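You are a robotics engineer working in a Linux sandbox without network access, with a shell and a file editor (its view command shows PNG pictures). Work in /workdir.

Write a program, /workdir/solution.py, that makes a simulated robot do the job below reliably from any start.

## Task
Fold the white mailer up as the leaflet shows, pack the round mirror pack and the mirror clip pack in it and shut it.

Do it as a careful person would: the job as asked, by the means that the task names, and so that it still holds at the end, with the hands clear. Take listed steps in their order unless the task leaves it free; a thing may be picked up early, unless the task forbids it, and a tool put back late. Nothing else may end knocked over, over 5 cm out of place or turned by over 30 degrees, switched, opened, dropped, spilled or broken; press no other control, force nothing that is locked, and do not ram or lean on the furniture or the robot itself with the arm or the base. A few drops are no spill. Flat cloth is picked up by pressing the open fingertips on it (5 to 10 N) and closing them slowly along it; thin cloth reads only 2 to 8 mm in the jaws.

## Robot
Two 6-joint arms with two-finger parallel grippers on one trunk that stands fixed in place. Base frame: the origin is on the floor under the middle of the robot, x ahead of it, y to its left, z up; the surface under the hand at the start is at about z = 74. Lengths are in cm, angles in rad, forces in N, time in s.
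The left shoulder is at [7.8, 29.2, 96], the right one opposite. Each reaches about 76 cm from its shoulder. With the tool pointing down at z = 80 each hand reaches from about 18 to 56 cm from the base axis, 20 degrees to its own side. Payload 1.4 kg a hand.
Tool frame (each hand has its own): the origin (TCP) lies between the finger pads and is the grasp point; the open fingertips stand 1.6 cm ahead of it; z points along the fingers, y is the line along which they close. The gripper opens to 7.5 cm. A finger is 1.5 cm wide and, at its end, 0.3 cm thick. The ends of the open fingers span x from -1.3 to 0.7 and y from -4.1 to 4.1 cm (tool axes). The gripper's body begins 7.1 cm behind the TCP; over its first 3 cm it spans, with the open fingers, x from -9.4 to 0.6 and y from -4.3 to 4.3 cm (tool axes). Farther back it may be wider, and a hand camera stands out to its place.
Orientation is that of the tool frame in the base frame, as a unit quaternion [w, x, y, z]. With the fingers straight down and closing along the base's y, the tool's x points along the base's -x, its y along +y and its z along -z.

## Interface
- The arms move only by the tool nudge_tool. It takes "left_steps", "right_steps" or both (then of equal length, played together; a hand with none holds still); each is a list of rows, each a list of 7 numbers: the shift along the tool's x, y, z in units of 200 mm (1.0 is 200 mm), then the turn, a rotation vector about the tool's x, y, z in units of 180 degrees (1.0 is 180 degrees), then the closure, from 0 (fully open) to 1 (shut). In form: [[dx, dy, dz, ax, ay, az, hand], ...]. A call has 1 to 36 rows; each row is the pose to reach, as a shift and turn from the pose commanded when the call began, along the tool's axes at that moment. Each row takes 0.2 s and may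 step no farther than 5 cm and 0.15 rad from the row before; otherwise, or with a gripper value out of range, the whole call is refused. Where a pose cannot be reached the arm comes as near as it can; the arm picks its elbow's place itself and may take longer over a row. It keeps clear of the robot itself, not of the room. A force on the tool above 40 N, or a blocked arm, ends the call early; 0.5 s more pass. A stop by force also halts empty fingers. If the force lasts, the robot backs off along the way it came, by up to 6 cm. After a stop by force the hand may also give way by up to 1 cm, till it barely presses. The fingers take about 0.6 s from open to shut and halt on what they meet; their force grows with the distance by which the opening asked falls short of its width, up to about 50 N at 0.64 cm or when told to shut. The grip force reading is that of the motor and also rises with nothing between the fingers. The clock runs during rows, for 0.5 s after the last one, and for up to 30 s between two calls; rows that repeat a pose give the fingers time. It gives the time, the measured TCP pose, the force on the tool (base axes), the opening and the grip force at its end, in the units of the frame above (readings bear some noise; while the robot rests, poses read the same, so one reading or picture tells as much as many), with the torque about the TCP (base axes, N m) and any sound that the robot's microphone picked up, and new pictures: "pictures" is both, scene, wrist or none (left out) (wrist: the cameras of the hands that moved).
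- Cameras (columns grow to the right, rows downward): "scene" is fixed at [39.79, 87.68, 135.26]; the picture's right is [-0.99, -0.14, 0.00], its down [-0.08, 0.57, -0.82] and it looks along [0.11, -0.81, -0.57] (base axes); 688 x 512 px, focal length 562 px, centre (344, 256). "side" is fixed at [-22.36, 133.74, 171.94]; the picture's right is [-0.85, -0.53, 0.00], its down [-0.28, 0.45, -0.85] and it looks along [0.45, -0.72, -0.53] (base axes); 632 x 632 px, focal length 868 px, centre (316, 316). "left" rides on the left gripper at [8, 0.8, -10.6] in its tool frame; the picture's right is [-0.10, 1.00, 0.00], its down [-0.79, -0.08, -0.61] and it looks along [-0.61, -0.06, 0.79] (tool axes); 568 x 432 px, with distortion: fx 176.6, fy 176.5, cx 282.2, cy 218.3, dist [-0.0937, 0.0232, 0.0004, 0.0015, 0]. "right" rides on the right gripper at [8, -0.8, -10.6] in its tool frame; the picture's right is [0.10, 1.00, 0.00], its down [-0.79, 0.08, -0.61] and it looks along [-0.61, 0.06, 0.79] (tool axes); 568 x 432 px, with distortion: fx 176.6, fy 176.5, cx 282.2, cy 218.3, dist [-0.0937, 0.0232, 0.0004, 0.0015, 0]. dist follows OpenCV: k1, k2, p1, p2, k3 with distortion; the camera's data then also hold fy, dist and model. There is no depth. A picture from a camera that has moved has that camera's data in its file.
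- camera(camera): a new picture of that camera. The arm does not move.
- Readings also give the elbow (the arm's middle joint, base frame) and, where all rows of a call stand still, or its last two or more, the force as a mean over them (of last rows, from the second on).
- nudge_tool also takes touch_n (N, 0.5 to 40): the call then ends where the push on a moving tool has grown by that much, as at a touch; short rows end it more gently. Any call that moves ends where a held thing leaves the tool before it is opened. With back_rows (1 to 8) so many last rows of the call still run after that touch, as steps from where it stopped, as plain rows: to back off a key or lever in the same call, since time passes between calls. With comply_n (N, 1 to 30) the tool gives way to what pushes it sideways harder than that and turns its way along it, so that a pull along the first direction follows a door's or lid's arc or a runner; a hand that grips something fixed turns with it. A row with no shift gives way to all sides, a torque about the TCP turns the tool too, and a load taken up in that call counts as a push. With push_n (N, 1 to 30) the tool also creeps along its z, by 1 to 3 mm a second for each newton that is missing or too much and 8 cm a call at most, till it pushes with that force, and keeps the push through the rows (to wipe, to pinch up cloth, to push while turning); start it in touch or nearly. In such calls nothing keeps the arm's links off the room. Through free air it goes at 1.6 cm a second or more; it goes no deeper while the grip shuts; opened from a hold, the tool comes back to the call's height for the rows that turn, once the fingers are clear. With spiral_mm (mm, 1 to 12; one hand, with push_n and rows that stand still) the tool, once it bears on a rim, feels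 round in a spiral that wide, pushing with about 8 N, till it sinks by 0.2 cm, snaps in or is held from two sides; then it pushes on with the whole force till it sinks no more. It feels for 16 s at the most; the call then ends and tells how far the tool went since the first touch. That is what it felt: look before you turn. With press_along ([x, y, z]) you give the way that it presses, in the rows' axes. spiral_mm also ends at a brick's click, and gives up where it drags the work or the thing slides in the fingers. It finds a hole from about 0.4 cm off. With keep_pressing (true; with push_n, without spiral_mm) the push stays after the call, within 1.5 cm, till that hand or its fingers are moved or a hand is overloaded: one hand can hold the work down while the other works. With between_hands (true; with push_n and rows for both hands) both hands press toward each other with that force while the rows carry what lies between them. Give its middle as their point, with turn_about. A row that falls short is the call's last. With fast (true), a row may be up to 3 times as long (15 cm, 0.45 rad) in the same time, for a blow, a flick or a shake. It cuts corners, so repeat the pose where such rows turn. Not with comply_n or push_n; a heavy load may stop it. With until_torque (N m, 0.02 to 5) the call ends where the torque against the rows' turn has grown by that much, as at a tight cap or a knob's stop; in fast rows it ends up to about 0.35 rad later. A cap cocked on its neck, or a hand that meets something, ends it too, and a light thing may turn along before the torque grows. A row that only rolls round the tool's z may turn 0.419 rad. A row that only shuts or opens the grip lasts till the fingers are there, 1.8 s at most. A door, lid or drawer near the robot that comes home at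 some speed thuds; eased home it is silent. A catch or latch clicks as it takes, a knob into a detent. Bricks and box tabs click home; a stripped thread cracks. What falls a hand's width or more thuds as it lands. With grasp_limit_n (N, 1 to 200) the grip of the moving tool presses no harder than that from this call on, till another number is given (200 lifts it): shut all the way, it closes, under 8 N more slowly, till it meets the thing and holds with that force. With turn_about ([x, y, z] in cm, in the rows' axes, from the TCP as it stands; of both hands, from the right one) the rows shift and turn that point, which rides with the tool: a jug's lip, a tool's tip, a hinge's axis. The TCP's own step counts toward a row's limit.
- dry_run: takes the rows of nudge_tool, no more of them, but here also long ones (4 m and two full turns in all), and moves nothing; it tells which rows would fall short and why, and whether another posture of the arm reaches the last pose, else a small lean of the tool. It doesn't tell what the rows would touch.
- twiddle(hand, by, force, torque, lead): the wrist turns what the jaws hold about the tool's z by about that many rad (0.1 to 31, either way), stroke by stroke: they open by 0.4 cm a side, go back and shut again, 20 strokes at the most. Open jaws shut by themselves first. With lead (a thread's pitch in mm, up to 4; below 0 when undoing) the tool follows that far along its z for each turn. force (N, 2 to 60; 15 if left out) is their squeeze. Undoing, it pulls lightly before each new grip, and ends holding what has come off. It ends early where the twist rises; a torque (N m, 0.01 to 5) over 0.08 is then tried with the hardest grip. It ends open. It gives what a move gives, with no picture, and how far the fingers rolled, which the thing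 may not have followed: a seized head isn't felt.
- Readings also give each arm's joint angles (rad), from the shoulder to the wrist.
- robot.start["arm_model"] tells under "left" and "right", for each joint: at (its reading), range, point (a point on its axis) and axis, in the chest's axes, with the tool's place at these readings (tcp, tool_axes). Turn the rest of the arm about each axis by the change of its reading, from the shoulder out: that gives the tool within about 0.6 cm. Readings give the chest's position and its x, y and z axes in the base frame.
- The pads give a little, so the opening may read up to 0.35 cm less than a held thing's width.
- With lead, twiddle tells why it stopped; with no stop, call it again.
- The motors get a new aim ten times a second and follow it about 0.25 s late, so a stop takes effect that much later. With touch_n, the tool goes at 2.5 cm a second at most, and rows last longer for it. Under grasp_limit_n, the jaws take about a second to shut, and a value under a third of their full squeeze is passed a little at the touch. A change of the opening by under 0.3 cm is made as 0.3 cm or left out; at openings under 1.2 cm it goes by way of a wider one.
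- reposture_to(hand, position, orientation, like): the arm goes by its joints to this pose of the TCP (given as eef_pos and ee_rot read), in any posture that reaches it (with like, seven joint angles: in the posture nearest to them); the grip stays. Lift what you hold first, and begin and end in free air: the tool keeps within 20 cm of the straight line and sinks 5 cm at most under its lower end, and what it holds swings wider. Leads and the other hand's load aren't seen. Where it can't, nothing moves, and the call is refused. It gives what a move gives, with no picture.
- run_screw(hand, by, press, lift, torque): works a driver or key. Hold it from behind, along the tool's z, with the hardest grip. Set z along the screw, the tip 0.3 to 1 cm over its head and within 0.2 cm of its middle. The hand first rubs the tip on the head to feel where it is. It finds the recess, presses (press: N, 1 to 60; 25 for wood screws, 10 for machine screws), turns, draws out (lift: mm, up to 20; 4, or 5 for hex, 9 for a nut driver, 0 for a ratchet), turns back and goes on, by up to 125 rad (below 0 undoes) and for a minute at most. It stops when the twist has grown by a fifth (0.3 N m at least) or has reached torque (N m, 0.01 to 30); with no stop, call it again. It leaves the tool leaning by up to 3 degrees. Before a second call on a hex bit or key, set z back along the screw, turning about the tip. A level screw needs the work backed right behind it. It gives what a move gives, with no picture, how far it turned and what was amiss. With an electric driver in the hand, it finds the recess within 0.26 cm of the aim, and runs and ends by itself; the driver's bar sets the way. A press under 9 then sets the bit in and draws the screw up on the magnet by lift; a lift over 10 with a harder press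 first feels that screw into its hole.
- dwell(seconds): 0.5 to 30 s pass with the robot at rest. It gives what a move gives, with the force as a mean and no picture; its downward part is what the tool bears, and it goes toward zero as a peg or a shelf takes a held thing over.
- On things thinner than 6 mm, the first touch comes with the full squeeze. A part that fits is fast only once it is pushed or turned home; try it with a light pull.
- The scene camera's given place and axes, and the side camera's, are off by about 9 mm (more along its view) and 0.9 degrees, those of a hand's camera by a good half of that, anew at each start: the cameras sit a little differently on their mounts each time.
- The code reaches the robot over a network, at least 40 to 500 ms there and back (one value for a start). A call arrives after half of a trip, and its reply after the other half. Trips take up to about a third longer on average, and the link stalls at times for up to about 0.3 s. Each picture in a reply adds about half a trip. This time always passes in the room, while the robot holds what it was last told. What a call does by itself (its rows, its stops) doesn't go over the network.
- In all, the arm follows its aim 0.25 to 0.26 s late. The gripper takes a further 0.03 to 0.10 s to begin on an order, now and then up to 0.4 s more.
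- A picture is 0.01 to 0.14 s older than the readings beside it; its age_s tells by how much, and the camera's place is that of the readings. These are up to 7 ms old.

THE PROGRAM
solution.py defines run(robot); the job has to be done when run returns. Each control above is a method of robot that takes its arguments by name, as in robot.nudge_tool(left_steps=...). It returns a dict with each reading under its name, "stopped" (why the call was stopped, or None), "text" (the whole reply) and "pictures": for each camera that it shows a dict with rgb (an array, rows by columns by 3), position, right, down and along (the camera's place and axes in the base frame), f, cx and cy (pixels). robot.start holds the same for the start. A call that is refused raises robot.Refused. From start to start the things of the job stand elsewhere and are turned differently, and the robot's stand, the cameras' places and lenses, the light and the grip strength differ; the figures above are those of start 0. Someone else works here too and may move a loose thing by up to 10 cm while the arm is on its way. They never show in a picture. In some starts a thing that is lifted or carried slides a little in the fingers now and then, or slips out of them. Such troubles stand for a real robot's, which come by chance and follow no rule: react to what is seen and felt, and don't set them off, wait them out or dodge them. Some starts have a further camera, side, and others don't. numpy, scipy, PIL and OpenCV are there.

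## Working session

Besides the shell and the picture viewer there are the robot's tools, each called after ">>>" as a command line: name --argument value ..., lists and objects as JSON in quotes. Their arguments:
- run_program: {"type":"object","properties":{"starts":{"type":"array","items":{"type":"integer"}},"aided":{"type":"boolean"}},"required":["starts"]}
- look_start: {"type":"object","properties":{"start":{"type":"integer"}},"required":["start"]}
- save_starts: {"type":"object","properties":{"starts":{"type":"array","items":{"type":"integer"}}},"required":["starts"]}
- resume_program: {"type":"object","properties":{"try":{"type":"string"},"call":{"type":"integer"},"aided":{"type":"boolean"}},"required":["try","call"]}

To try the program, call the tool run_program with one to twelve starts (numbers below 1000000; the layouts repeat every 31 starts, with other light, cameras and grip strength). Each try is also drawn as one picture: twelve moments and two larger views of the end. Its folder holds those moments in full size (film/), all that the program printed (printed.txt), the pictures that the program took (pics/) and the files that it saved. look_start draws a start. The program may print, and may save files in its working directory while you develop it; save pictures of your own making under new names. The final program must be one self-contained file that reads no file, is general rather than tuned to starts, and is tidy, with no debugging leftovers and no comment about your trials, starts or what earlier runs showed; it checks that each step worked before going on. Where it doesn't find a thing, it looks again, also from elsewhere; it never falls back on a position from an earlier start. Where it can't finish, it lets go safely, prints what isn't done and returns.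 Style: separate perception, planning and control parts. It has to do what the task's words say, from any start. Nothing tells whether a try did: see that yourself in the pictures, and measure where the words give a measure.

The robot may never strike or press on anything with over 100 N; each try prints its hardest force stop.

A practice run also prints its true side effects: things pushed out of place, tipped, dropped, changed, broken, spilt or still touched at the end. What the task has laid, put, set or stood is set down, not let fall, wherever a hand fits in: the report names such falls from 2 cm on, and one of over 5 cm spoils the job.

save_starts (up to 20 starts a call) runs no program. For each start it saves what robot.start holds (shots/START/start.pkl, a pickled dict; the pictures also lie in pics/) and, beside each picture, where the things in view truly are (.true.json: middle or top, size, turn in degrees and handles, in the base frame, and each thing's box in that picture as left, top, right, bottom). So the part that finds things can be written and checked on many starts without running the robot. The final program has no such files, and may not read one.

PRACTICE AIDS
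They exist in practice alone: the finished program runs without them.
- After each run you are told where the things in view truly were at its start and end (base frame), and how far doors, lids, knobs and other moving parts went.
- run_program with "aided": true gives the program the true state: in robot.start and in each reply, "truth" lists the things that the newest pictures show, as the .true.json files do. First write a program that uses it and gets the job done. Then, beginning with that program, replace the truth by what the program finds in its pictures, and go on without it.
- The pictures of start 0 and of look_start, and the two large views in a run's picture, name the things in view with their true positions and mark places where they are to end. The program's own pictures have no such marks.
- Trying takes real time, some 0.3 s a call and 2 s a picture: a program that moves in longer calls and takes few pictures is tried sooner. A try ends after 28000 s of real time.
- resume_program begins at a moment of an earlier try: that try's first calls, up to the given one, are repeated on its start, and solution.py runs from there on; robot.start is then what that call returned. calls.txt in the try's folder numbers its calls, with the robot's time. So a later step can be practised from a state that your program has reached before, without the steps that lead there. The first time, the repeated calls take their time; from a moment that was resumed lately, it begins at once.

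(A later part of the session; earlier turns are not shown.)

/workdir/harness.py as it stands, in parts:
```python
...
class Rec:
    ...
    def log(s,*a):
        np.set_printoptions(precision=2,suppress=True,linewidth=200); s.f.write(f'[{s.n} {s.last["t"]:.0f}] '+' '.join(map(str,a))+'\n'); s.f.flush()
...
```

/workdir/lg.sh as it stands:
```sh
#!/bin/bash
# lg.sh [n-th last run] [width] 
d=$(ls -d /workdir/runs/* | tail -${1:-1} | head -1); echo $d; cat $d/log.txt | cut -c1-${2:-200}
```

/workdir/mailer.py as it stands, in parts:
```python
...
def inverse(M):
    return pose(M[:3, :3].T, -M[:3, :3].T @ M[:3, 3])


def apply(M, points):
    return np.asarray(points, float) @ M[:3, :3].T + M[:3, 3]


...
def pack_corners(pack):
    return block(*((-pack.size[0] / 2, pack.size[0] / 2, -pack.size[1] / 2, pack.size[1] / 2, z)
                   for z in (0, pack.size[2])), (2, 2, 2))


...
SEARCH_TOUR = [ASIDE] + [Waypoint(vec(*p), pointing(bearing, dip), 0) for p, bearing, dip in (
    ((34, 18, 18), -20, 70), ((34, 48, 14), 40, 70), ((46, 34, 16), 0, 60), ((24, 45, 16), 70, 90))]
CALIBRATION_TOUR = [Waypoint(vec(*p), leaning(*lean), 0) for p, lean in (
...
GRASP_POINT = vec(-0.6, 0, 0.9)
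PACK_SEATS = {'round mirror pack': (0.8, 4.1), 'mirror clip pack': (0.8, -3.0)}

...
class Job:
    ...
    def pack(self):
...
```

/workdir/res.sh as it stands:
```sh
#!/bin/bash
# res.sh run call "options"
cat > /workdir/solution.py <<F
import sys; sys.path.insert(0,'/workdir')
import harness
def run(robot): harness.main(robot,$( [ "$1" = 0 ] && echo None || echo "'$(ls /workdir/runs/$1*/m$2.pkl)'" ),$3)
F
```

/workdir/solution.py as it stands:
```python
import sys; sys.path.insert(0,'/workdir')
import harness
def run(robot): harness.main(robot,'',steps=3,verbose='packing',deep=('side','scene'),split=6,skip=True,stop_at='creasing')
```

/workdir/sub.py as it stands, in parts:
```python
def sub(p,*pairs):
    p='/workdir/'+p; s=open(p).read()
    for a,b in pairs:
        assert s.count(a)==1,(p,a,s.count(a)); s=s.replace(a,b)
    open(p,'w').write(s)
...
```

>>> resume_program --try "132_start22" --call 368 --aided true

```text
start 22: the program crashed; ended at 1064 s after 0 calls; force stops 0; side effects: none; picture: runs/135_start22/film.png
truly, at the start (base frame, cm): white mailer middle [36.6, 13.0, 74.1], turned -94.0 degrees; round mirror pack middle [38.8, 43.8, 75.0], turned 37.0 degrees; white mailer inside top [37.0, 13.0, 74.3], turned -94.0 degrees; mirror clip pack middle [37.9, -20.8, 75.0], turned -90.0 degrees; white mailer right front ear middle [25.8, 0.3, 74.1], turned to -0.0 degrees (shut 90.0, open 0.0); white mailer right outer wall middle [35.6, -1.1, 74.1], turned to 0.0 degrees (shut 90.0, open 0.0); white mailer right wall top middle [35.4, -4.8, 74.1], turned to 0.0 degrees (shut 90.0, open 0.0); white mailer right inner wall middle [35.1, -8.4, 74.1], turned to 0.0 degrees (shut 90.0, open 0.0); white mailer front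 wall middle [26.7, 13.7, 74.1], turned to 0.0 degrees (shut 90.0, open 0.0); white mailer left front ear middle [27.7, 27.2, 74.1], turned to -0.0 degrees (shut 90.0, open 0.0); white mailer right back ear middle [45.5, -1.1, 74.1], turned to 0.0 degrees (shut 90.0, open 0.0); white mailer left outer wall middle [37.6, 27.2, 74.1], turned to 0.0 degrees (shut 90.0, open 0.0); white mailer left wall top middle [37.9, 30.9, 74.1], turned to 0.0 degrees (shut 90.0, open 0.0); white mailer left inner wall middle [38.2, 34.5, 74.1], turned to 0.0 degrees (shut 90.0, open 0.0); white mailer left back ear middle [47.4, 25.8, 74.1], turned to 0.0 degrees (shut 90.0, open 0.0); white mailer back wall middle [46.6, 12.3, 74.1], turned to -0.0 degrees (shut 90.0, open 0.0)
truly, at the end (base frame, cm): white mailer middle [41.0, 0.4, 74.1], turned -91.0 degrees; round mirror pack middle [38.8, 43.8, 75.0], turned 37.0 degrees; white mailer inside top [41.4, 0.4, 74.3], turned -91.0 degrees; mirror clip pack middle [28.5, -33.5, 75.0], turned -162.0 degrees; white mailer left wall top middle [41.2, 10.9, 80.9], turned to 88.1 degrees (shut 90.0, open 0.0); white mailer left front ear middle [37.5, 10.9, 77.4], turned to 89.6 degrees (shut 90.0, open 0.0); white mailer left lid wing middle [50.8, 12.3, 86.9], turned to 15.8 degrees (shut 90.0, open 0.0); white mailer left outer wall middle [41.2, 11.2, 77.5], turned to 89.6 degrees (shut 90.0, open 0.0); white mailer left inner wall middle [41.2, 10.5, 77.6], turned to 91.3 degrees (shut 90.0, open 0.0); white mailer right wall top middle [40.8, -10.2, 80.9], turned to 89.9 degrees (shut 90.0, open 0.0); white mailer left back ear middle [44.9, 10.8, 77.4], turned to 89.6 degrees (shut 90.0, open 0.0); white mailer right front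 ear middle [37.1, -10.1, 77.4], turned to 89.6 degrees (shut 90.0, open 0.0); white mailer right outer wall middle [40.8, -10.5, 77.5], turned to 89.6 degrees (shut 90.0, open 0.0); checked cloth middle [54.3, 62.5, 76.1], its own corners [[65.7, 64.9, 74.1], [58.0, 54.9, 74.1], [50.0, 61.3, 77.1], [52.7, 75.7, 74.1]], 27% lying open; white mailer right lid wing middle [51.0, -12.0, 86.5], turned to -1.4 degrees (shut 90.0, open 0.0); white mailer right inner wall middle [40.8, -9.8, 77.6], turned to 89.5 degrees (shut 90.0, open 0.0)
truly, parts that move: white mailer right front ear turns from 90 (shut) to 0 (open) degrees: -0 at the start, -68.4 to 138.1 on the way, 89.6 at the end; white mailer right outer wall turns from 90 (shut) to 0 (open) degrees: 0 at the start, -0.1 to 90.4 on the way, 89.6 at the end; white mailer right wall top turns from 90 (shut) to 0 (open) degrees: 0 at the start, -1.3 to 99.6 on the way, 89.9 at the end; white mailer right inner wall turns from 90 (shut) to 0 (open) degrees: 0 at the start, -0.1 to 107.1 on the way, 89.5 at the end; white mailer front wall turns from 90 (shut) to 0 (open) degrees: 0 at the start, 0 to 158.1 on the way, 89.2 at the end; white mailer left front ear turns from 90 (shut) to 0 (open) degrees: -0 at the start, -68.4 to 140.4 on the way, 89.6 at the end; white mailer right back ear turns from 90 (shut) to 0 (open) degrees: 0 at the start, -70.6 to 139.9 on the way, 89.6 at the end; white mailer left outer wall turns from 90 (shut) to 0 (open) degrees: 0 at the start, -0.1 to 90.6 on the way, 89.6 at the end
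Traceback (most recent call last):
  File "solution.py", line 3, in run
    def run(robot): harness.main(robot,'',steps=3,verbose='packing',deep=('side','scene'),split=6,skip=True,stop_at='creasing')
                    ~~~~~~~~~~~~^^^^^^^^^^^^^^^^^^^^^^^^^^^^^^^^^^^^^^^^^^^^^^^^^^^^^^^^^^^^^^^^^^^^^^^^^^^^^^^^^^^^^^^^^^^^^^^
  File "/workdir/harness.py", line 124, in main
    j=Dev(robot,state,**opt); JOB.append(j)
  File "/workdir/harness.py", line 39, in __init__
    d=pickle.load(open(state,'rb')); s.motion=Motion.__new__(Motion); s.motion.__dict__.update(d.pop('motion')); s.motion.robot=s.rec; [h.__dict__.setdefault('doubt',0.0) for h in s.motion.hands.values()]; s.rec.n=d.pop('n'); st=d.pop('stages'); s.latched=set(opt.get('latched',())); s.__dict__.update(d); s.stages=[(a,getattr(s,b)) for a,b in st]
                  ~~~~^^^^^^^^^^^^
FileNotFoundError: [Errno 2] No such file or directory: ''
```

```bash
cd /workdir && ./lg.sh 1 200
```

```text
/workdir/runs/135_start22
```

```bash
cd /workdir && ./res.sh 132_start22 364 "steps=3,verbose='packing',deep=('side','scene'),split=6,stop_at='creasing'"; cat solution.py
```

```text
import sys; sys.path.insert(0,'/workdir')
import harness
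def run(robot): harness.main(robot,'/workdir/runs/132_start22/m364.pkl',steps=3,verbose='packing',deep=('side','scene'),split=6,stop_at='creasing')
```

>>> resume_program --try "132_start22" --call 364 --aided true

```text
start 22: the program ran to its end; ended at 1161 s after 92 calls; force stops 0; side effects: none; picture: runs/136_start22/film.png
truly, at the start (base frame, cm): white mailer middle [36.6, 13.0, 74.1], turned -94.0 degrees; round mirror pack middle [38.8, 43.8, 75.0], turned 37.0 degrees; white mailer inside top [37.0, 13.0, 74.3], turned -94.0 degrees; mirror clip pack middle [37.9, -20.8, 75.0], turned -90.0 degrees; white mailer right front ear middle [25.8, 0.3, 74.1], turned to -0.0 degrees (shut 90.0, open 0.0); white mailer right outer wall middle [35.6, -1.1, 74.1], turned to 0.0 degrees (shut 90.0, open 0.0); white mailer right wall top middle [35.4, -4.8, 74.1], turned to 0.0 degrees (shut 90.0, open 0.0); white mailer right inner wall middle [35.1, -8.4, 74.1], turned to 0.0 degrees (shut 90.0, open 0.0); white mailer front wall middle [26.7, 13.7, 74.1], turned to 0.0 degrees (shut 90.0, open 0.0); white mailer left front ear middle [27.7, 27.2, 74.1], turned to -0.0 degrees (shut 90.0, open 0.0); white mailer right back ear middle [45.5, -1.1, 74.1], turned to 0.0 degrees (shut 90.0, open 0.0); white mailer left outer wall middle [37.6, 27.2, 74.1], turned to 0.0 degrees (shut 90.0, open 0.0); white mailer left wall top middle [37.9, 30.9, 74.1], turned to 0.0 degrees (shut 90.0, open 0.0); white mailer left inner wall middle [38.2, 34.5, 74.1], turned to 0.0 degrees (shut 90.0, open 0.0); white mailer left back ear middle [47.4, 25.8, 74.1], turned to 0.0 degrees (shut 90.0, open 0.0); white mailer back wall middle [46.6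, 12.3, 74.1], turned to -0.0 degrees (shut 90.0, open 0.0)
truly, at the end (base frame, cm): white mailer middle [41.0, 0.3, 74.1], turned -91.0 degrees; round mirror pack middle [41.7, 5.2, 75.3], turned -90.0 degrees; white mailer inside top [41.4, 0.3, 74.3], turned -91.0 degrees; mirror clip pack middle [41.4, -2.6, 75.3], turned -91.0 degrees; white mailer right wall top middle [40.9, -10.2, 80.9], turned to 89.9 degrees (shut 90.0, open 0.0); white mailer left wall top middle [41.2, 10.9, 80.9], turned to 88.1 degrees (shut 90.0, open 0.0); white mailer left lid wing middle [50.8, 12.3, 86.9], turned to 15.8 degrees (shut 90.0, open 0.0); white mailer right outer wall middle [40.9, -10.5, 77.5], turned to 89.6 degrees (shut 90.0, open 0.0); white mailer left outer wall middle [41.2, 11.2, 77.5], turned to 89.6 degrees (shut 90.0, open 0.0); white mailer right inner wall middle [40.9, -9.8, 77.6], turned to 89.5 degrees (shut 90.0, open 0.0); white mailer left inner wall middle [41.2, 10.5, 77.6], turned to 91.3 degrees (shut 90.0, open 0.0); white mailer right lid wing middle [51.1, -12.0, 86.5], turned to -1.4 degrees (shut 90.0, open 0.0); white mailer right back ear middle [44.6, -10.2, 77.4], turned to 89.6 degrees (shut 90.0, open 0.0); white mailer front wall middle [34.3, 0.4, 77.5], turned to 89.3 degrees (shut 90.0, open 0.0); white mailer lid middle [51.1, 0.2, 86.4], turned to -30.0 degrees (shut 90.0, open 0.0); white mailer back wall middle [47.7, 0.2, 77.5], turned to 89.1 degrees (shut 90.0, open 0.0)
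truly, parts that move: white mailer right front ear turns from 90 (shut) to 0 (open) degrees: -0 at the start, -68.4 to 138.1 on the way, 89.6 at the end; white mailer right outer wall turns from 90 (shut) to 0 (open) degrees: 0 at the start, -0.1 to 90.4 on the way, 89.6 at the end; white mailer right wall top turns from 90 (shut) to 0 (open) degrees: 0 at the start, -1.3 to 99.6 on the way, 89.9 at the end; white mailer right inner wall turns from 90 (shut) to 0 (open) degrees: 0 at the start, -0.1 to 107.1 on the way, 89.5 at the end; white mailer front wall turns from 90 (shut) to 0 (open) degrees: 0 at the start, 0 to 158.1 on the way, 89.3 at the end; white mailer left front ear turns from 90 (shut) to 0 (open) degrees: -0 at the start, -68.4 to 140.4 on the way, 89.6 at the end; white mailer right back ear turns from 90 (shut) to 0 (open) degrees: 0 at the start, -70.6 to 139.9 on the way, 89.6 at the end; white mailer left outer wall turns from 90 (shut) to 0 (open) degrees: 0 at the start, -0.1 to 90.6 on the way, 89.6 at the end
```

```bash
cd /workdir && ./lg.sh 1 200
```

```text
/workdir/runs/136_start22
[369 1058]    (40.4 1.3 0.7)  
[371 1062]   pack round  [36.42 44.86 74.02] 39 true [36.74 44.63 75.02] 37.0 0
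[373 1066] == packing the round mirror pack 
[376 1070]     . l [36.  44.7  6.5] err [-0.2  0.  -0.3] F [-0. -0.  2.] o 7.5 >>   TAB 88.1 y10.08 z0.09
[377 1070]   pack round  [36.58 44.97 74.02] 128 true [36.74 44.63 75.02] 37.0 0
[380 1073]     . l [36.2 44.7  6.8] err [-0.1 -0.1 -0. ] F [-6. -2. -0.] o 7.5 >>   TAB 88.1 y10.08 z0.09
[383 1076]     . l [36.4 44.9  0.4] err [ 0.1  0.1 -0. ] F [0. 0. 2.] o 7.5 >>   TAB 88.1 y10.08 z0.09
[386 1080]     . l [36.4 44.8  0.3] err [ 0.   0.1 -0.1] F [0. 0. 3.] o 5.78 >>   TAB 88.1 y10.08 z0.09
[389 1083]     . l [36.4 44.8 10.4] err [ 0.1 -0.  -0. ] F [-2.  0. -3.] o 5.78 >>   TAB 88.1 y10.08 z0.09
[392 1089]     . l [40.9  5.5 10.4] err [-0.3 -0.2 -0.3] F [-8.  6. -2.] o 5.78 >>   TAB 88.1 y10.08 z0.09
[395 1094]     . l [40.7  6.   0.8] err [-0.4  0.3  0.1] F [-2.  3.  5.] o 5.78 >>   TAB 88.1 y10.08 z0.09
[398 1096]     . l [40.9  5.9  0.8] err [-0.2  0.1  0.1] F [ 2. -1. -1.] o 6.97 >>   TAB 88.1 y10.08 z0.09
[401 1098]     . l [41.1  5.7 10.9] err [0.  0.  0.2] F [-0.  1. -3.] o 6.98 >>   TAB 88.1 y10.08 z0.09
[402 1098]   pack round  [41.09  5.65 74.32] 92 true [40.77  6.13 75.32] 90.0 0
[405 1105]     . l [33.  40.1 16.1] err [0.  0.1 0.1] F [5. 1. 2.] o 0.0 >>   TAB 88.1 y10.08 z0.09
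[410 1108]    (40.4 1.3 0.9)  
[412 1112]   pack mirror [ 28.45 -33.23  74.02] 21 true [ 28.72 -32.94  75.02] 18.0 0
[414 1117] == packing the mirror clip pack 
[417 1120]     . l [28.1 33.3  6.7] err [-0.1 -0.  -0.1] F [-1.  1.  2.] o 7.45 >>   TAB 89.9 y10.08 z0.07
[418 1120]   pack mirror [ 28.38 -33.1   74.02] 20 true [ 28.72 -32.94  75.02] 18.0 0
[421 1122]     . l [28.3 33.3  6.8] err [ 0.2  0.1 -0. ] F [ 5.  2. -1.] o 7.45 >>   TAB 89.9 y10.08 z0.07
[424 1125]     . l [28.  33.2  0.4] err [-0. -0. -0.] F [0. 1. 4.] o 7.45 >>   TAB 89.9 y10.08 z0.07
[427 1130]     . l [28.  33.2  0.3] err [-0.1  0.  -0.1] F [0. 1. 4.] o 4.34 >>   TAB 89.9 y10.08 z0.07
[430 1133]     . l [28.3 33.3 10.4] err [0.2 0.1 0. ] F [-0.  0. -4.] o 4.34 >>   TAB 89.9 y10.08 z0.07
[433 1138]     . l [41.   1.7 10.5] err [-0.2 -0.2 -0.2] F [-8.  7. -1.] o 4.34 >>   TAB 89.9 y10.08 z0.07
[436 1142]     . l [40.7  2.1  0.8] err [-0.5  0.1  0.1] F [-5.  5.  6.] o 4.34 >>   TAB 89.9 y10.08 z0.07
[439 1144]     . l [40.7  2.5  0.4] err [-0.5  0.6 -0.3] F [ 2. -1. -2.] o 5.64 >>   TAB 89.9 y10.08 z0.07
[442 1147]     . l [41.4  1.9 10.9] err [ 0.2 -0.1  0.2] F [ 1.  1. -3.] o 5.64 >>   TAB 89.9 y10.08 z0.07
[443 1147]   pack mirror [40.94 -1.48 74.32] 91 true [40.7  -1.67 75.32] 89.0 0
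[446 1153]     . l [32.9 39.9 15.9] err [-0.1 -0.1 -0.1] F [4. 0. 2.] o 0.0 >>   TAB 89.9 y10.08 z0.07
[451 1157]    (40.4 1.3 1.0)  
[456 1160]    (40.4 1.3 1.0)  
[456 1160] END
```

```bash
cd /workdir && python - <<'E'
from sub import *
sub('src/3_planning.py',("(0.8, 4.1), 'mirror clip pack': (0.8, -3.0)}","(0.8, 3.9), 'mirror clip pack': (0.8, -3.1)}"))
E
./build.sh; grep -n "PACK_SEATS =" -A6 mailer.py; ls runs/132_start23/m3[4-6]*.pkl runs/132_start25/m3[5-6]*.pkl
cat > force_repack.py <<'E'
import sys; sys.path.insert(0,'/workdir')
import harness, mailer as M
_p=M.is_packed
def is_packed(pack,frame,mailer,tries):
    x,y,_=M.apply(M.inverse(mailer.frame)@frame,M.pack_corners(pack)).T
    harness.JOB[0].log('is_packed',pack.name,tries,'x %.2f..%.2f y %.2f..%.2f'%(x.min(),x.max(),y.min(),y.max()),_p(pack,frame,mailer,tries))
    return tries>1 and _p(pack,frame,mailer,tries)
M.is_packed=is_packed
E
```

```text
1158:PACK_SEATS = {'round mirror pack': (0.8, 3.9), 'mirror clip pack': (0.8, -3.1)}
1159-
1160-
1161-def is_packed(pack, frame, mailer, tries):
1162-    """Whether a pack lies on the tray's floor, clear of the wings' way and of the strip behind the front wall."""
1163-    x, y, _ = apply(inverse(mailer.frame) @ frame, pack_corners(pack)).T
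1164-    return x.min() > -2.9 and x.max() < HALF_DEPTH and np.abs(y).max() < 7.4 + 0.25 * tries
runs/132_start23/m342.pkl
runs/132_start23/m345.pkl
runs/132_start23/m348.pkl
runs/132_start23/m351.pkl
runs/132_start23/m357.pkl
runs/132_start25/m350.pkl
runs/132_start25/m353.pkl
runs/132_start25/m356.pkl
runs/132_start25/m364.pkl
```

```bash
cd /workdir && ./res.sh 132_start23 357 "steps=5,stop_at='creasing'"; sed -i 's/^import harness/import harness, force_repack/' solution.py; cat solution.py
```

```text
import sys; sys.path.insert(0,'/workdir')
import harness, force_repack
def run(robot): harness.main(robot,'/workdir/runs/132_start23/m357.pkl',steps=5,stop_at='creasing')
```

>>> resume_program --try "132_start23" --call 357 --aided true

```text
start 23: the program ran to its end; ended at 1108 s after 109 calls; force stops 0; side effects: none; picture: runs/137_start23/film.png
truly, at the start (base frame, cm): white mailer middle [42.6, 5.4, 74.1], turned -71.0 degrees; round mirror pack middle [43.8, 41.3, 75.0], turned 140.0 degrees; white mailer inside top [43.0, 5.5, 74.3], turned -71.0 degrees; mirror clip pack middle [39.6, -24.6, 75.0], turned 102.0 degrees; white mailer left wall top middle [36.7, 22.3, 74.1], turned to 0.0 degrees (shut 90.0, open 0.0); white mailer left outer wall middle [37.9, 18.8, 74.1], turned to 0.0 degrees (shut 90.0, open 0.0); white mailer left inner wall middle [35.5, 25.7, 74.1], turned to 0.0 degrees (shut 90.0, open 0.0); white mailer left front ear middle [28.8, 14.9, 74.1], turned to -0.0 degrees (shut 90.0, open 0.0); white mailer left back ear middle [47.5, 21.4, 74.1], turned to 0.0 degrees (shut 90.0, open 0.0); white mailer front wall middle [33.2, 2.1, 74.1], turned to 0.0 degrees (shut 90.0, open 0.0); white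 mailer right front ear middle [37.7, -10.6, 74.1], turned to -0.0 degrees (shut 90.0, open 0.0); white mailer back wall middle [52.1, 8.7, 74.1], turned to -0.0 degrees (shut 90.0, open 0.0); white mailer left lid wing middle [57.4, 23.5, 74.1], turned to 0.0 degrees (shut 90.0, open 0.0); white mailer right outer wall middle [47.3, -8.0, 74.1], turned to 0.0 degrees (shut 90.0, open 0.0); white mailer right wall top middle [48.5, -11.5, 74.1], turned to 0.0 degrees (shut 90.0, open 0.0); white mailer lid middle [61.3, 11.9, 74.1], turned to 0.0 degrees (shut 90.0, open 0.0)
truly, at the end (base frame, cm): white mailer middle [40.6, -0.3, 74.1], turned -88.0 degrees; round mirror pack middle [40.9, 3.9, 75.3], turned 92.0 degrees; white mailer inside top [41.0, -0.3, 74.3], turned -88.0 degrees; mirror clip pack middle [41.2, -4.1, 75.3], turned 91.0 degrees; white mailer left wall top middle [40.2, 10.2, 80.9], turned to 90.1 degrees (shut 90.0, open 0.0); white mailer right wall top middle [41.0, -10.8, 80.8], turned to 90.4 degrees (shut 90.0, open 0.0); white mailer left lid wing middle [49.8, 12.2, 86.8], turned to 14.5 degrees (shut 90.0, open 0.0); white mailer left outer wall middle [40.2, 10.5, 77.5], turned to 89.6 degrees (shut 90.0, open 0.0); white mailer right outer wall middle [41.0, -11.2, 77.5], turned to 89.6 degrees (shut 90.0, open 0.0); white mailer left inner wall middle [40.2, 9.8, 77.5], turned to 89.3 degrees (shut 90.0, open 0.0); white mailer right inner wall middle [41.0, -10.4, 77.5], turned to 88.9 degrees (shut 90.0, open 0.0); white mailer right lid wing middle [51.3, -12.1, 86.5], turned to -1.4 degrees (shut 90.0, open 0.0); white mailer front wall middle [33.9, -0.6, 77.5], turned to 89.3 degrees (shut 90.0, open 0.0); white mailer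 lid middle [50.7, 0.1, 86.4], turned to -30.7 degrees (shut 90.0, open 0.0); white mailer back wall middle [47.3, -0.1, 77.5], turned to 89.2 degrees (shut 90.0, open 0.0); white mailer tuck flap middle [55.7, 0.3, 94.5], turned to 0.1 degrees (shut 90.0, open 0.0)
truly, parts that move: white mailer left wall top turns from 90 (shut) to 0 (open) degrees: 0 at the start, -1.2 to 99.2 on the way, 90.1 at the end; white mailer left outer wall turns from 90 (shut) to 0 (open) degrees: 0 at the start, -0.1 to 90.6 on the way, 89.6 at the end; white mailer left inner wall turns from 90 (shut) to 0 (open) degrees: 0 at the start, -0.1 to 104.9 on the way, 89.3 at the end; white mailer left front ear turns from 90 (shut) to 0 (open) degrees: -0 at the start, -70.2 to 141.8 on the way, 89.6 at the end; white mailer left back ear turns from 90 (shut) to 0 (open) degrees: 0 at the start, -71.6 to 143.1 on the way, 89.6 at the end; white mailer front wall turns from 90 (shut) to 0 (open) degrees: 0 at the start, 0 to 158.7 on the way, 89.3 at the end; white mailer right front ear turns from 90 (shut) to 0 (open) degrees: -0 at the start, -70.2 to 138.2 on the way, 89.6 at the end; white mailer back wall turns from 90 (shut) to 0 (open) degrees: -0 at the start, -0.1 to 159.1 on the way, 89.2 at the end
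```

```bash
cd /workdir && ./lg.sh 1 200
```

```text
/workdir/runs/137_start23
[362 925]    (40.6 -0.2 2.1)  
[364 928]   pack round  [39.23 43.56 74.03] 71 true [39.51 43.33 75.03] 161.0 0
[366 932] == packing the round mirror pack 
[368 935]   pack round  [39.32 43.44 74.03] 160 true [39.51 43.33 75.03] 161.0 0
[377 956]   pack round  [41.16  3.83 74.33] 92 true [41.04  4.23 75.33] 93.0 0
[383 963]    (40.5 -0.3 1.9)  
[383 963] is_packed round mirror pack 1 x -2.13..3.70 y 1.16..6.98 True
[385 966]   pack round  NOT SEEN true [41.04  4.23 75.33] 93.0 0
[387 969]   pack round  NOT SEEN true [41.04  4.23 75.33] 93.0 0
[389 973]   pack round  NOT SEEN true [41.04  4.23 75.33] 93.0 0
[391 978]   pack round  NOT SEEN true [41.04  4.23 75.33] 93.0 0
[393 982]   pack round  NOT SEEN true [41.04  4.23 75.33] 93.0 0
[396 990]   pack round  NOT SEEN true [41.04  4.23 75.33] 93.0 0
[398 994]   pack round  [40.74  3.74 74.33] 93 true [41.04  4.23 75.33] 93.0 0
[400 998] == packing the round mirror pack 1
[402 1003]   pack round  [41.19  3.91 74.33] 3 true [41.04  4.23 75.33] 93.0 0
[411 1019]   pack round  [41.02  3.65 74.33] 2 true [40.84  4.03 75.33] 92.0 0
[417 1026]    (40.7 -0.2 2.1)  
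[417 1026] is_packed round mirror pack 2 x -2.42..3.42 y 0.94..6.78 True
[419 1030]   pack mirror [ 35.14 -44.04  74.03] 20 true [ 35.66 -43.96  75.03] 19.0 0
[421 1033] == packing the mirror clip pack 
[423 1036]   pack mirror [ 35.39 -44.01  74.03] 20 true [ 35.66 -43.96  75.03] 19.0 0
[432 1057]   pack mirror [41.29 -3.34 74.33] 93 true [41.03 -3.67 75.33] 92.0 0
[438 1065]    (40.6 -0.2 2.1)  
[438 1065] is_packed mirror clip pack 1 x -1.71..2.78 y -7.34..1.10 True
[440 1068]   pack mirror NOT SEEN true [41.03 -3.67 75.33] 92.0 0
[442 1071]   pack mirror [40.31 -4.33 74.33] 89 true [41.03 -3.67 75.33] 92.0 0
[444 1076] == packing the mirror clip pack 1
[446 1081]   pack mirror [41.14 -3.37 74.33] 93 true [41.03 -3.67 75.33] 92.0 0
[455 1098]   pack mirror [41.38 -3.67 74.33] 92 true [41.13 -3.97 75.33] 91.0 0
[461 1106]    (40.6 -0.2 2.1)  
[461 1106] is_packed mirror clip pack 2 x -1.62..2.83 y -7.70..0.73 True
[466 1107]    (40.7 -0.1 2.1)  
[466 1107] END
```

```bash
cd /workdir && python - <<'E'
from sub import *
sub('src/3_planning.py',("(0.8, -3.1)}","(0.8, -2.9)}"),
("""    ((34, 18, 18), -20, 70), ((34, 48, 14), 40, 70), ((46, 34, 16), 0, 60), ((24, 45, 16), 70, 90))]""",
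"""    ((34, 18, 18), -20, 70), ((37, 7, 16), 0, 85), ((34, 48, 16), 40, 70), ((46, 34, 16), 0, 60),
    ((24, 45, 16), 70, 90))]"""))
E
./build.sh && cp mailer.py solution.py && awk 'length>120' solution.py | wc -l && OMP_NUM_THREADS=1 timeout 500 python t8.py "[0]" | tail -15
```

```text
0
The mailer is folded, packed and shut.
0 edge 27.5 folding left front ear: rf:front=0.6 | folding right front ear: lf:front=0.6 | lifting left wall: lf:lbe=0.0 lbody:lwing=0.5 lf:lfe=0.0 | raising left wall: lf:linner=0.0 | righting back wall: lf:lbe=0.0 | closing left wall: TROUBLE side wall has slipped off finger @119 | closing left wall: lbody:linner=0.0 lf:front=0.4 llink:lwing=-0.6 llink:lid=-0.8 llink:tuck=0.2 | lifting right wall: rf:rbe=0.0 rbody:rwing=0.2 rf:rfe=0.0 | raising right wall: rf:rinner=0.0 | closing right wall: TROUBLE side wall has slipped off finger @119 | closing right wall: rbody:rinner=0.0 rf:front=0.5 rlink:rwing=0.2 rlink:lid=-0.2 | packing round pack: lf:back=0.5 lf:lid=0.5 | creasing left wing: rf:front=0.0 rbody:front=0.4 | folding left wing: rf:front=0.0 rbody:front=0.4 lf:tuck=0.2 lbody:lwing=0.4 | creasing right wing: lf:front=0.0 lbody:front=0.4 | folding right wing: lf:front=0.0 lbody:front=0.4 rf:tuck=0.2 rbody:rwing=0.4 | creasing tuck flap: rf:front=0.0 rbody:front=0.4 | lowering lid: lbody:tuck=0.0 lwrist:tuck=0.1 | shutting lid: rbody:tuck=0.0
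```

```bash
cd /workdir && sed -i 's/((34, 48, 16), 40, 70)/((34, 48, 14), 40, 70)/' src/3_planning.py && ./build.sh && cp mailer.py solution.py && cp mailer.py v_138.py && rm -rf src_138 && cp -r src src_138 && diff v_133.py solution.py
```

```text
879c879,880
<     ((34, 18, 18), -20, 70), ((34, 48, 14), 40, 70), ((46, 34, 16), 0, 60), ((24, 45, 16), 70, 90))]
---
>     ((34, 18, 18), -20, 70), ((37, 7, 16), 0, 85), ((34, 48, 14), 40, 70), ((46, 34, 16), 0, 60),
>     ((24, 45, 16), 70, 90))]
1158c1159
< PACK_SEATS = {'round mirror pack': (0.8, 4.3), 'mirror clip pack': (0.8, -3.7)}
---
> PACK_SEATS = {'round mirror pack': (0.8, 3.9), 'mirror clip pack': (0.8, -2.9)}
1161c1162
< def is_packed(pack, frame, mailer):
---
> def is_packed(pack, frame, mailer, tries):
1164c1165
<     return x.min() > -2.9 and x.max() < HALF_DEPTH and np.abs(y).max() < 9.1
---
>     return x.min() > -2.9 and x.max() < HALF_DEPTH and np.abs(y).max() < 7.4 + 0.25 * tries
1214,1215c1215,1218
<     seat = Waypoint(p + 1.1 * UP, R, point=GRASP_POINT)
<     return [seat.but(0, 0, 1.5, speed=1.5), seat.but(speed=0.4, force=-2 * UP)]
---
>     """A pack comes down a little to the outside, clear of the other one, and moves in just above the ground."""
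>     seat, outside = Waypoint(p + 1.1 * UP, R, point=GRASP_POINT, speed=0.4), 0.8 * np.sign(p[1])
>     return [seat.but(0, outside, 3.5, speed=1.5), seat.but(0, outside, 1, speed=0.8), seat.but(0, 0, 0.7),
>             seat.but(force=-2 * UP)]
1915c1918
<     if rise < 6:
---
>     if rise < 4:
2132,2133c2135,2136
<             set_down = False
<             while not (set_down and is_packed(pack, self.packs[pack], self.mailer)):
---
>             name, set_down = f'packing the {pack.name}', False
>             while not (set_down and is_packed(pack, self.packs[pack], self.mailer, self.tries[name])):
2138c2141
<                 set_down = self.attempt(f'packing the {pack.name}', lambda: self.carry(pack, seat, 10))
---
>                 set_down = self.attempt(name, lambda: self.carry(pack, seat, 10))
```

>>> run_program --starts '[110,111,112,113,114,115,116,117,118,119]'

```text
start 110: the program ran to its end; ended at 1698 s after 498 calls; force stops 0; side effects: none; picture: runs/138_start110/film.png
truly, at the start (base frame, cm): white mailer middle [42.9, 14.7, 74.1], turned -59.0 degrees; round mirror pack middle [45.7, 49.8, 75.0], turned -68.0 degrees; white mailer inside top [43.3, 14.9, 74.3], turned -59.0 degrees; mirror clip pack middle [44.6, -16.2, 75.0], turned -125.0 degrees; white mailer left inner wall middle [31.8, 33.1, 74.1], turned to 0.0 degrees (shut 90.0, open 0.0); white mailer left wall top middle [33.7, 30.0, 74.1], turned to 0.0 degrees (shut 90.0, open 0.0); white mailer left outer wall middle [35.6, 26.8, 74.1], turned to 0.0 degrees (shut 90.0, open 0.0); white mailer left back ear middle [44.4, 31.3, 74.1], turned to 0.0 degrees (shut 90.0, open 0.0); white mailer right front ear middle [41.5, -2.0, 74.1], turned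 to -0.0 degrees (shut 90.0, open 0.0); white mailer front wall middle [34.4, 9.5, 74.1], turned to 0.0 degrees (shut 90.0, open 0.0); white mailer left front ear middle [27.5, 21.1, 74.1], turned to -0.0 degrees (shut 90.0, open 0.0); white mailer left lid wing middle [53.7, 35.4, 74.1], turned to 0.0 degrees (shut 90.0, open 0.0); white mailer right outer wall middle [50.3, 2.5, 74.1], turned to 0.0 degrees (shut 90.0, open 0.0); white mailer back wall middle [51.5, 19.8, 74.1], turned to -0.0 degrees (shut 90.0, open 0.0); white mailer right wall top middle [52.2, -0.7, 74.1], turned to 0.0 degrees (shut 90.0, open 0.0); white mailer right inner wall middle [54.1, -3.8, 74.1], turned to 0.0 degrees (shut 90.0, open 0.0)
truly, at the end (base frame, cm): white mailer middle [39.5, -3.0, 74.1], turned -2.0 degrees; round mirror pack middle [35.3, -2.8, 75.3], turned -1.0 degrees; white mailer inside top [39.6, -2.6, 74.3], turned -2.0 degrees; mirror clip pack middle [43.1, -3.0, 75.3], turned -5.0 degrees; white mailer front wall middle [39.3, -9.6, 77.5], turned to 89.2 degrees (shut 90.0, open 0.0); white mailer tuck flap middle [39.3, -9.3, 77.4], turned to 88.7 degrees (shut 90.0, open 0.0); white mailer back wall middle [39.7, 3.6, 77.5], turned to 91.1 degrees (shut 90.0, open 0.0); white mailer left back ear middle [29.1, 1.0, 77.3], turned to 89.6 degrees (shut 90.0, open 0.0); white mailer left front ear middle [28.9, -6.3, 77.4], turned to 89.6 degrees (shut 90.0, open 0.0); white mailer left wall top middle [29.0, -2.6, 80.9], turned to 90.0 degrees (shut 90.0, open 0.0); white mailer lid middle [39.5, -2.9, 80.6], turned to 90.9 degrees (shut 90.0, open 0.0); white mailer left lid wing middle [30.3, -2.7, 78.1], turned to 100.0 degrees (shut 90.0, open 0.0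); white mailer left inner wall middle [29.4, -2.6, 77.5], turned to 89.4 degrees (shut 90.0, open 0.0); white mailer left outer wall middle [28.7, -2.6, 77.5], turned to 89.6 degrees (shut 90.0, open 0.0); white mailer right front ear middle [49.9, -7.0, 77.4], turned to 89.6 degrees (shut 90.0, open 0.0); white mailer right wall top middle [50.1, -3.3, 80.9], turned to 89.9 degrees (shut 90.0, open 0.0)
truly, parts that move: white mailer left inner wall turns from 90 (shut) to 0 (open) degrees: 0 at the start, -0.1 to 110.3 on the way, 89.4 at the end; white mailer left wall top turns from 90 (shut) to 0 (open) degrees: 0 at the start, -1 to 98.8 on the way, 90 at the end; white mailer left outer wall turns from 90 (shut) to 0 (open) degrees: 0 at the start, -0.1 to 90.6 on the way, 89.6 at the end; white mailer left back ear turns from 90 (shut) to 0 (open) degrees: 0 at the start, -72.4 to 144.5 on the way, 89.6 at the end; white mailer right front ear turns from 90 (shut) to 0 (open) degrees: -0 at the start, -72 to 138.1 on the way, 89.6 at the end; white mailer front wall turns from 90 (shut) to 0 (open) degrees: 0 at the start, 0 to 159.2 on the way, 89.2 at the end; white mailer left front ear turns from 90 (shut) to 0 (open) degrees: -0 at the start, -72 to 143.1 on the way, 89.6 at the end; white mailer left lid wing turns from 90 (shut) to 0 (open) degrees: 0 at the start, 0 to 171 on the way, 100 at the end
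The mailer is folded, packed and shut.

start 111: the program ran to its end; ended at 1516 s after 446 calls; force stops 0; side effects: none; picture: runs/138_start111/film.png
truly, at the start (base frame, cm): white mailer middle [32.0, 18.3, 74.1], turned -117.0 degrees; round mirror pack middle [40.3, 47.7, 75.0], turned 113.0 degrees; white mailer inside top [32.4, 18.1, 74.3], turned -117.0 degrees; mirror clip pack middle [36.0, -16.9, 75.0], turned 120.0 degrees; white mailer right wall top middle [23.8, 2.4, 74.1], turned to 0.0 degrees (shut 90.0, open 0.0); white mailer right outer wall middle [25.5, 5.6, 74.1], turned to 0.0 degrees (shut 90.0, open 0.0); white mailer right inner wall middle [22.2, -0.9, 74.1], turned to 0.0 degrees (shut 90.0, open 0.0); white mailer right back ear middle [34.6, 1.8, 74.1], turned to 0.0 degrees (shut 90.0, open 0.0); white mailer right front ear middle [17.1, 10.8, 74.1], turned to -0.0 degrees (shut 90.0, open 0.0); white mailer left front ear middle [29.4, 34.8, 74.1], turned to -0.0 degrees (shut 90.0, open 0.0); white mailer right lid wing middle [44.2, -1.7, 74.1], turned to 0.0 degrees (shut 90.0, open 0.0); white mailer back wall middle [40.9, 13.7, 74.1], turned to -0.0 degrees (shut 90.0, open 0.0); white mailer left wall top middle [40.2, 34.2, 74.1], turned to 0.0 degrees (shut 90.0, open 0.0); white mailer left inner wall middle [41.9, 37.4, 74.1], turned to 0.0 degrees (shut 90.0, open 0.0); white mailer left outer wall middle [38.5, 30.9, 74.1], turned to 0.0 degrees (shut 90.0, open 0.0); white mailer front wall middle [23.2, 22.8, 74.1], turned to 0.0 degrees (shut 90.0, open 0.0)
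truly, at the end (base frame, cm): white mailer middle [40.1, -3.8, 74.1], turned -3.0 degrees; round mirror pack middle [35.7, -2.9, 75.3], turned 88.0 degrees; white mailer inside top [40.2, -3.4, 74.3], turned -3.0 degrees; mirror clip pack middle [43.3, -3.8, 75.3], turned 175.0 degrees; white mailer front wall middle [39.8, -10.5, 77.5], turned to 89.2 degrees (shut 90.0, open 0.0); white mailer tuck flap middle [39.8, -10.2, 77.4], turned to 88.7 degrees (shut 90.0, open 0.0); white mailer back wall middle [40.5, 2.7, 77.5], turned to 91.1 degrees (shut 90.0, open 0.0); white mailer left back ear middle [29.8, 0.3, 77.3], turned to 89.6 degrees (shut 90.0, open 0.0); white mailer left front ear middle [29.4, -6.9, 77.4], turned to 89.6 degrees (shut 90.0, open 0.0); white mailer left wall top middle [29.6, -3.3, 80.9], turned to 88.0 degrees (shut 90.0, open 0.0); white mailer lid middle [40.1, -3.8, 80.6], turned to 90.9 degrees (shut 90.0, open 0.0); white mailer left lid wing middle [30.9, -3.3, 78.1], turned to 99.6 degrees (shut 90.0, open 0.0); white mailer left inner wall middle [30.0, -3.3, 77.6], turned to 91.4 degrees (shut 90.0, open 0.0); white mailer left outer wall middle [29.3, -3.2, 77.5], turned to 89.6 degrees (shut 90.0, open 0.0); white mailer right front ear middle [50.4, -8.1, 77.4], turned to 89.6 degrees (shut 90.0, open 0.0); white mailer right wall top middle [50.6, -4.4, 80.8], turned to 90.6 degrees (shut 90.0, open 0.0)
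truly, parts that move: white mailer right wall top turns from 90 (shut) to 0 (open) degrees: 0 at the start, -1.2 to 99.6 on the way, 90.6 at the end; white mailer right outer wall turns from 90 (shut) to 0 (open) degrees: 0 at the start, -0.1 to 90.4 on the way, 89.6 at the end; white mailer right inner wall turns from 90 (shut) to 0 (open) degrees: 0 at the start, -0.1 to 108.1 on the way, 88.7 at the end; white mailer right back ear turns from 90 (shut) to 0 (open) degrees: 0 at the start, -73.5 to 138.3 on the way, 89.6 at the end; white mailer right front ear turns from 90 (shut) to 0 (open) degrees: -0 at the start, -69.2 to 136.1 on the way, 89.6 at the end; white mailer left front ear turns from 90 (shut) to 0 (open) degrees: -0 at the start, -69.2 to 139.6 on the way, 89.6 at the end; white mailer right lid wing turns from 90 (shut) to 0 (open) degrees: 0 at the start, -1.9 to 168 on the way, 100.3 at the end; white mailer back wall turns from 90 (shut) to 0 (open) degrees: -0 at the start, -0.1 to 159.7 on the way, 91.1 at the end
The mailer is folded, packed and shut.

start 112: the program ran to its end; ended at 1362 s after 429 calls; force stops 0; side effects: none; picture: runs/138_start112/film.png
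truly, at the start (base frame, cm): white mailer middle [43.1, 15.4, 74.1], turned -99.0 degrees; round mirror pack middle [46.7, 51.3, 75.0], turned 85.0 degrees; white mailer inside top [43.5, 15.4, 74.3], turned -99.0 degrees; mirror clip pack middle [50.6, -23.0, 75.0], turned 53.0 degrees; white mailer left front ear middle [35.3, 30.3, 74.1], turned to -0.0 degrees (shut 90.0, open 0.0); white mailer left inner wall middle [46.3, 36.7, 74.1], turned to 0.0 degrees (shut 90.0, open 0.0); white mailer left wall top middle [45.7, 33.1, 74.1], turned to 0.0 degrees (shut 90.0, open 0.0); white mailer right inner wall middle [39.8, -5.8, 74.1], turned to 0.0 degrees (shut 90.0, open 0.0); white mailer left outer wall middle [45.2, 29.5, 74.1], turned to 0.0 degrees (shut 90.0, open 0.0); white mailer right wall top middle [40.4, -2.2, 74.1], turned to 0.0 degrees (shut 90.0, open 0.0)
truly, at the end (base frame, cm): white mailer middle [38.5, -3.2, 74.1], turned -3.0 degrees; round mirror pack middle [34.0, -2.7, 75.3], turned 90.0 degrees; white mailer inside top [38.5, -2.8, 74.3], turned -3.0 degrees; mirror clip pack middle [41.6, -3.2, 75.3], turned 175.0 degrees; white mailer front wall middle [38.2, -9.9, 77.5], turned to 89.3 degrees (shut 90.0, open 0.0); white mailer tuck flap middle [38.2, -9.6, 77.4], turned to 88.7 degrees (shut 90.0, open 0.0); white mailer back wall middle [38.8, 3.4, 77.5], turned to 91.1 degrees (shut 90.0, open 0.0); white mailer left front ear middle [27.8, -6.4, 77.4], turned to 89.6 degrees (shut 90.0, open 0.0); white mailer left back ear middle [28.1, 0.9, 77.3], turned to 89.6 degrees (shut 90.0, open 0.0); white mailer left wall top middle [28.0, -2.7, 80.9], turned to 89.3 degrees (shut 90.0, open 0.0); white mailer lid middle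 [38.5, -3.1, 80.6], turned to 91.0 degrees (shut 90.0, open 0.0); white mailer left lid wing middle [29.3, -2.8, 78.1], turned to 100.6 degrees (shut 90.0, open 0.0); white mailer left inner wall middle [28.4, -2.7, 77.6], turned to 90.1 degrees (shut 90.0, open 0.0); white mailer left outer wall middle [27.6, -2.7, 77.5], turned to 89.6 degrees (shut 90.0, open 0.0); white mailer right front ear middle [48.8, -7.3, 77.4], turned to 89.6 degrees (shut 90.0, open 0.0); white mailer right wall top middle [49.0, -3.6, 80.8], turned to 91.2 degrees (shut 90.0, open 0.0)
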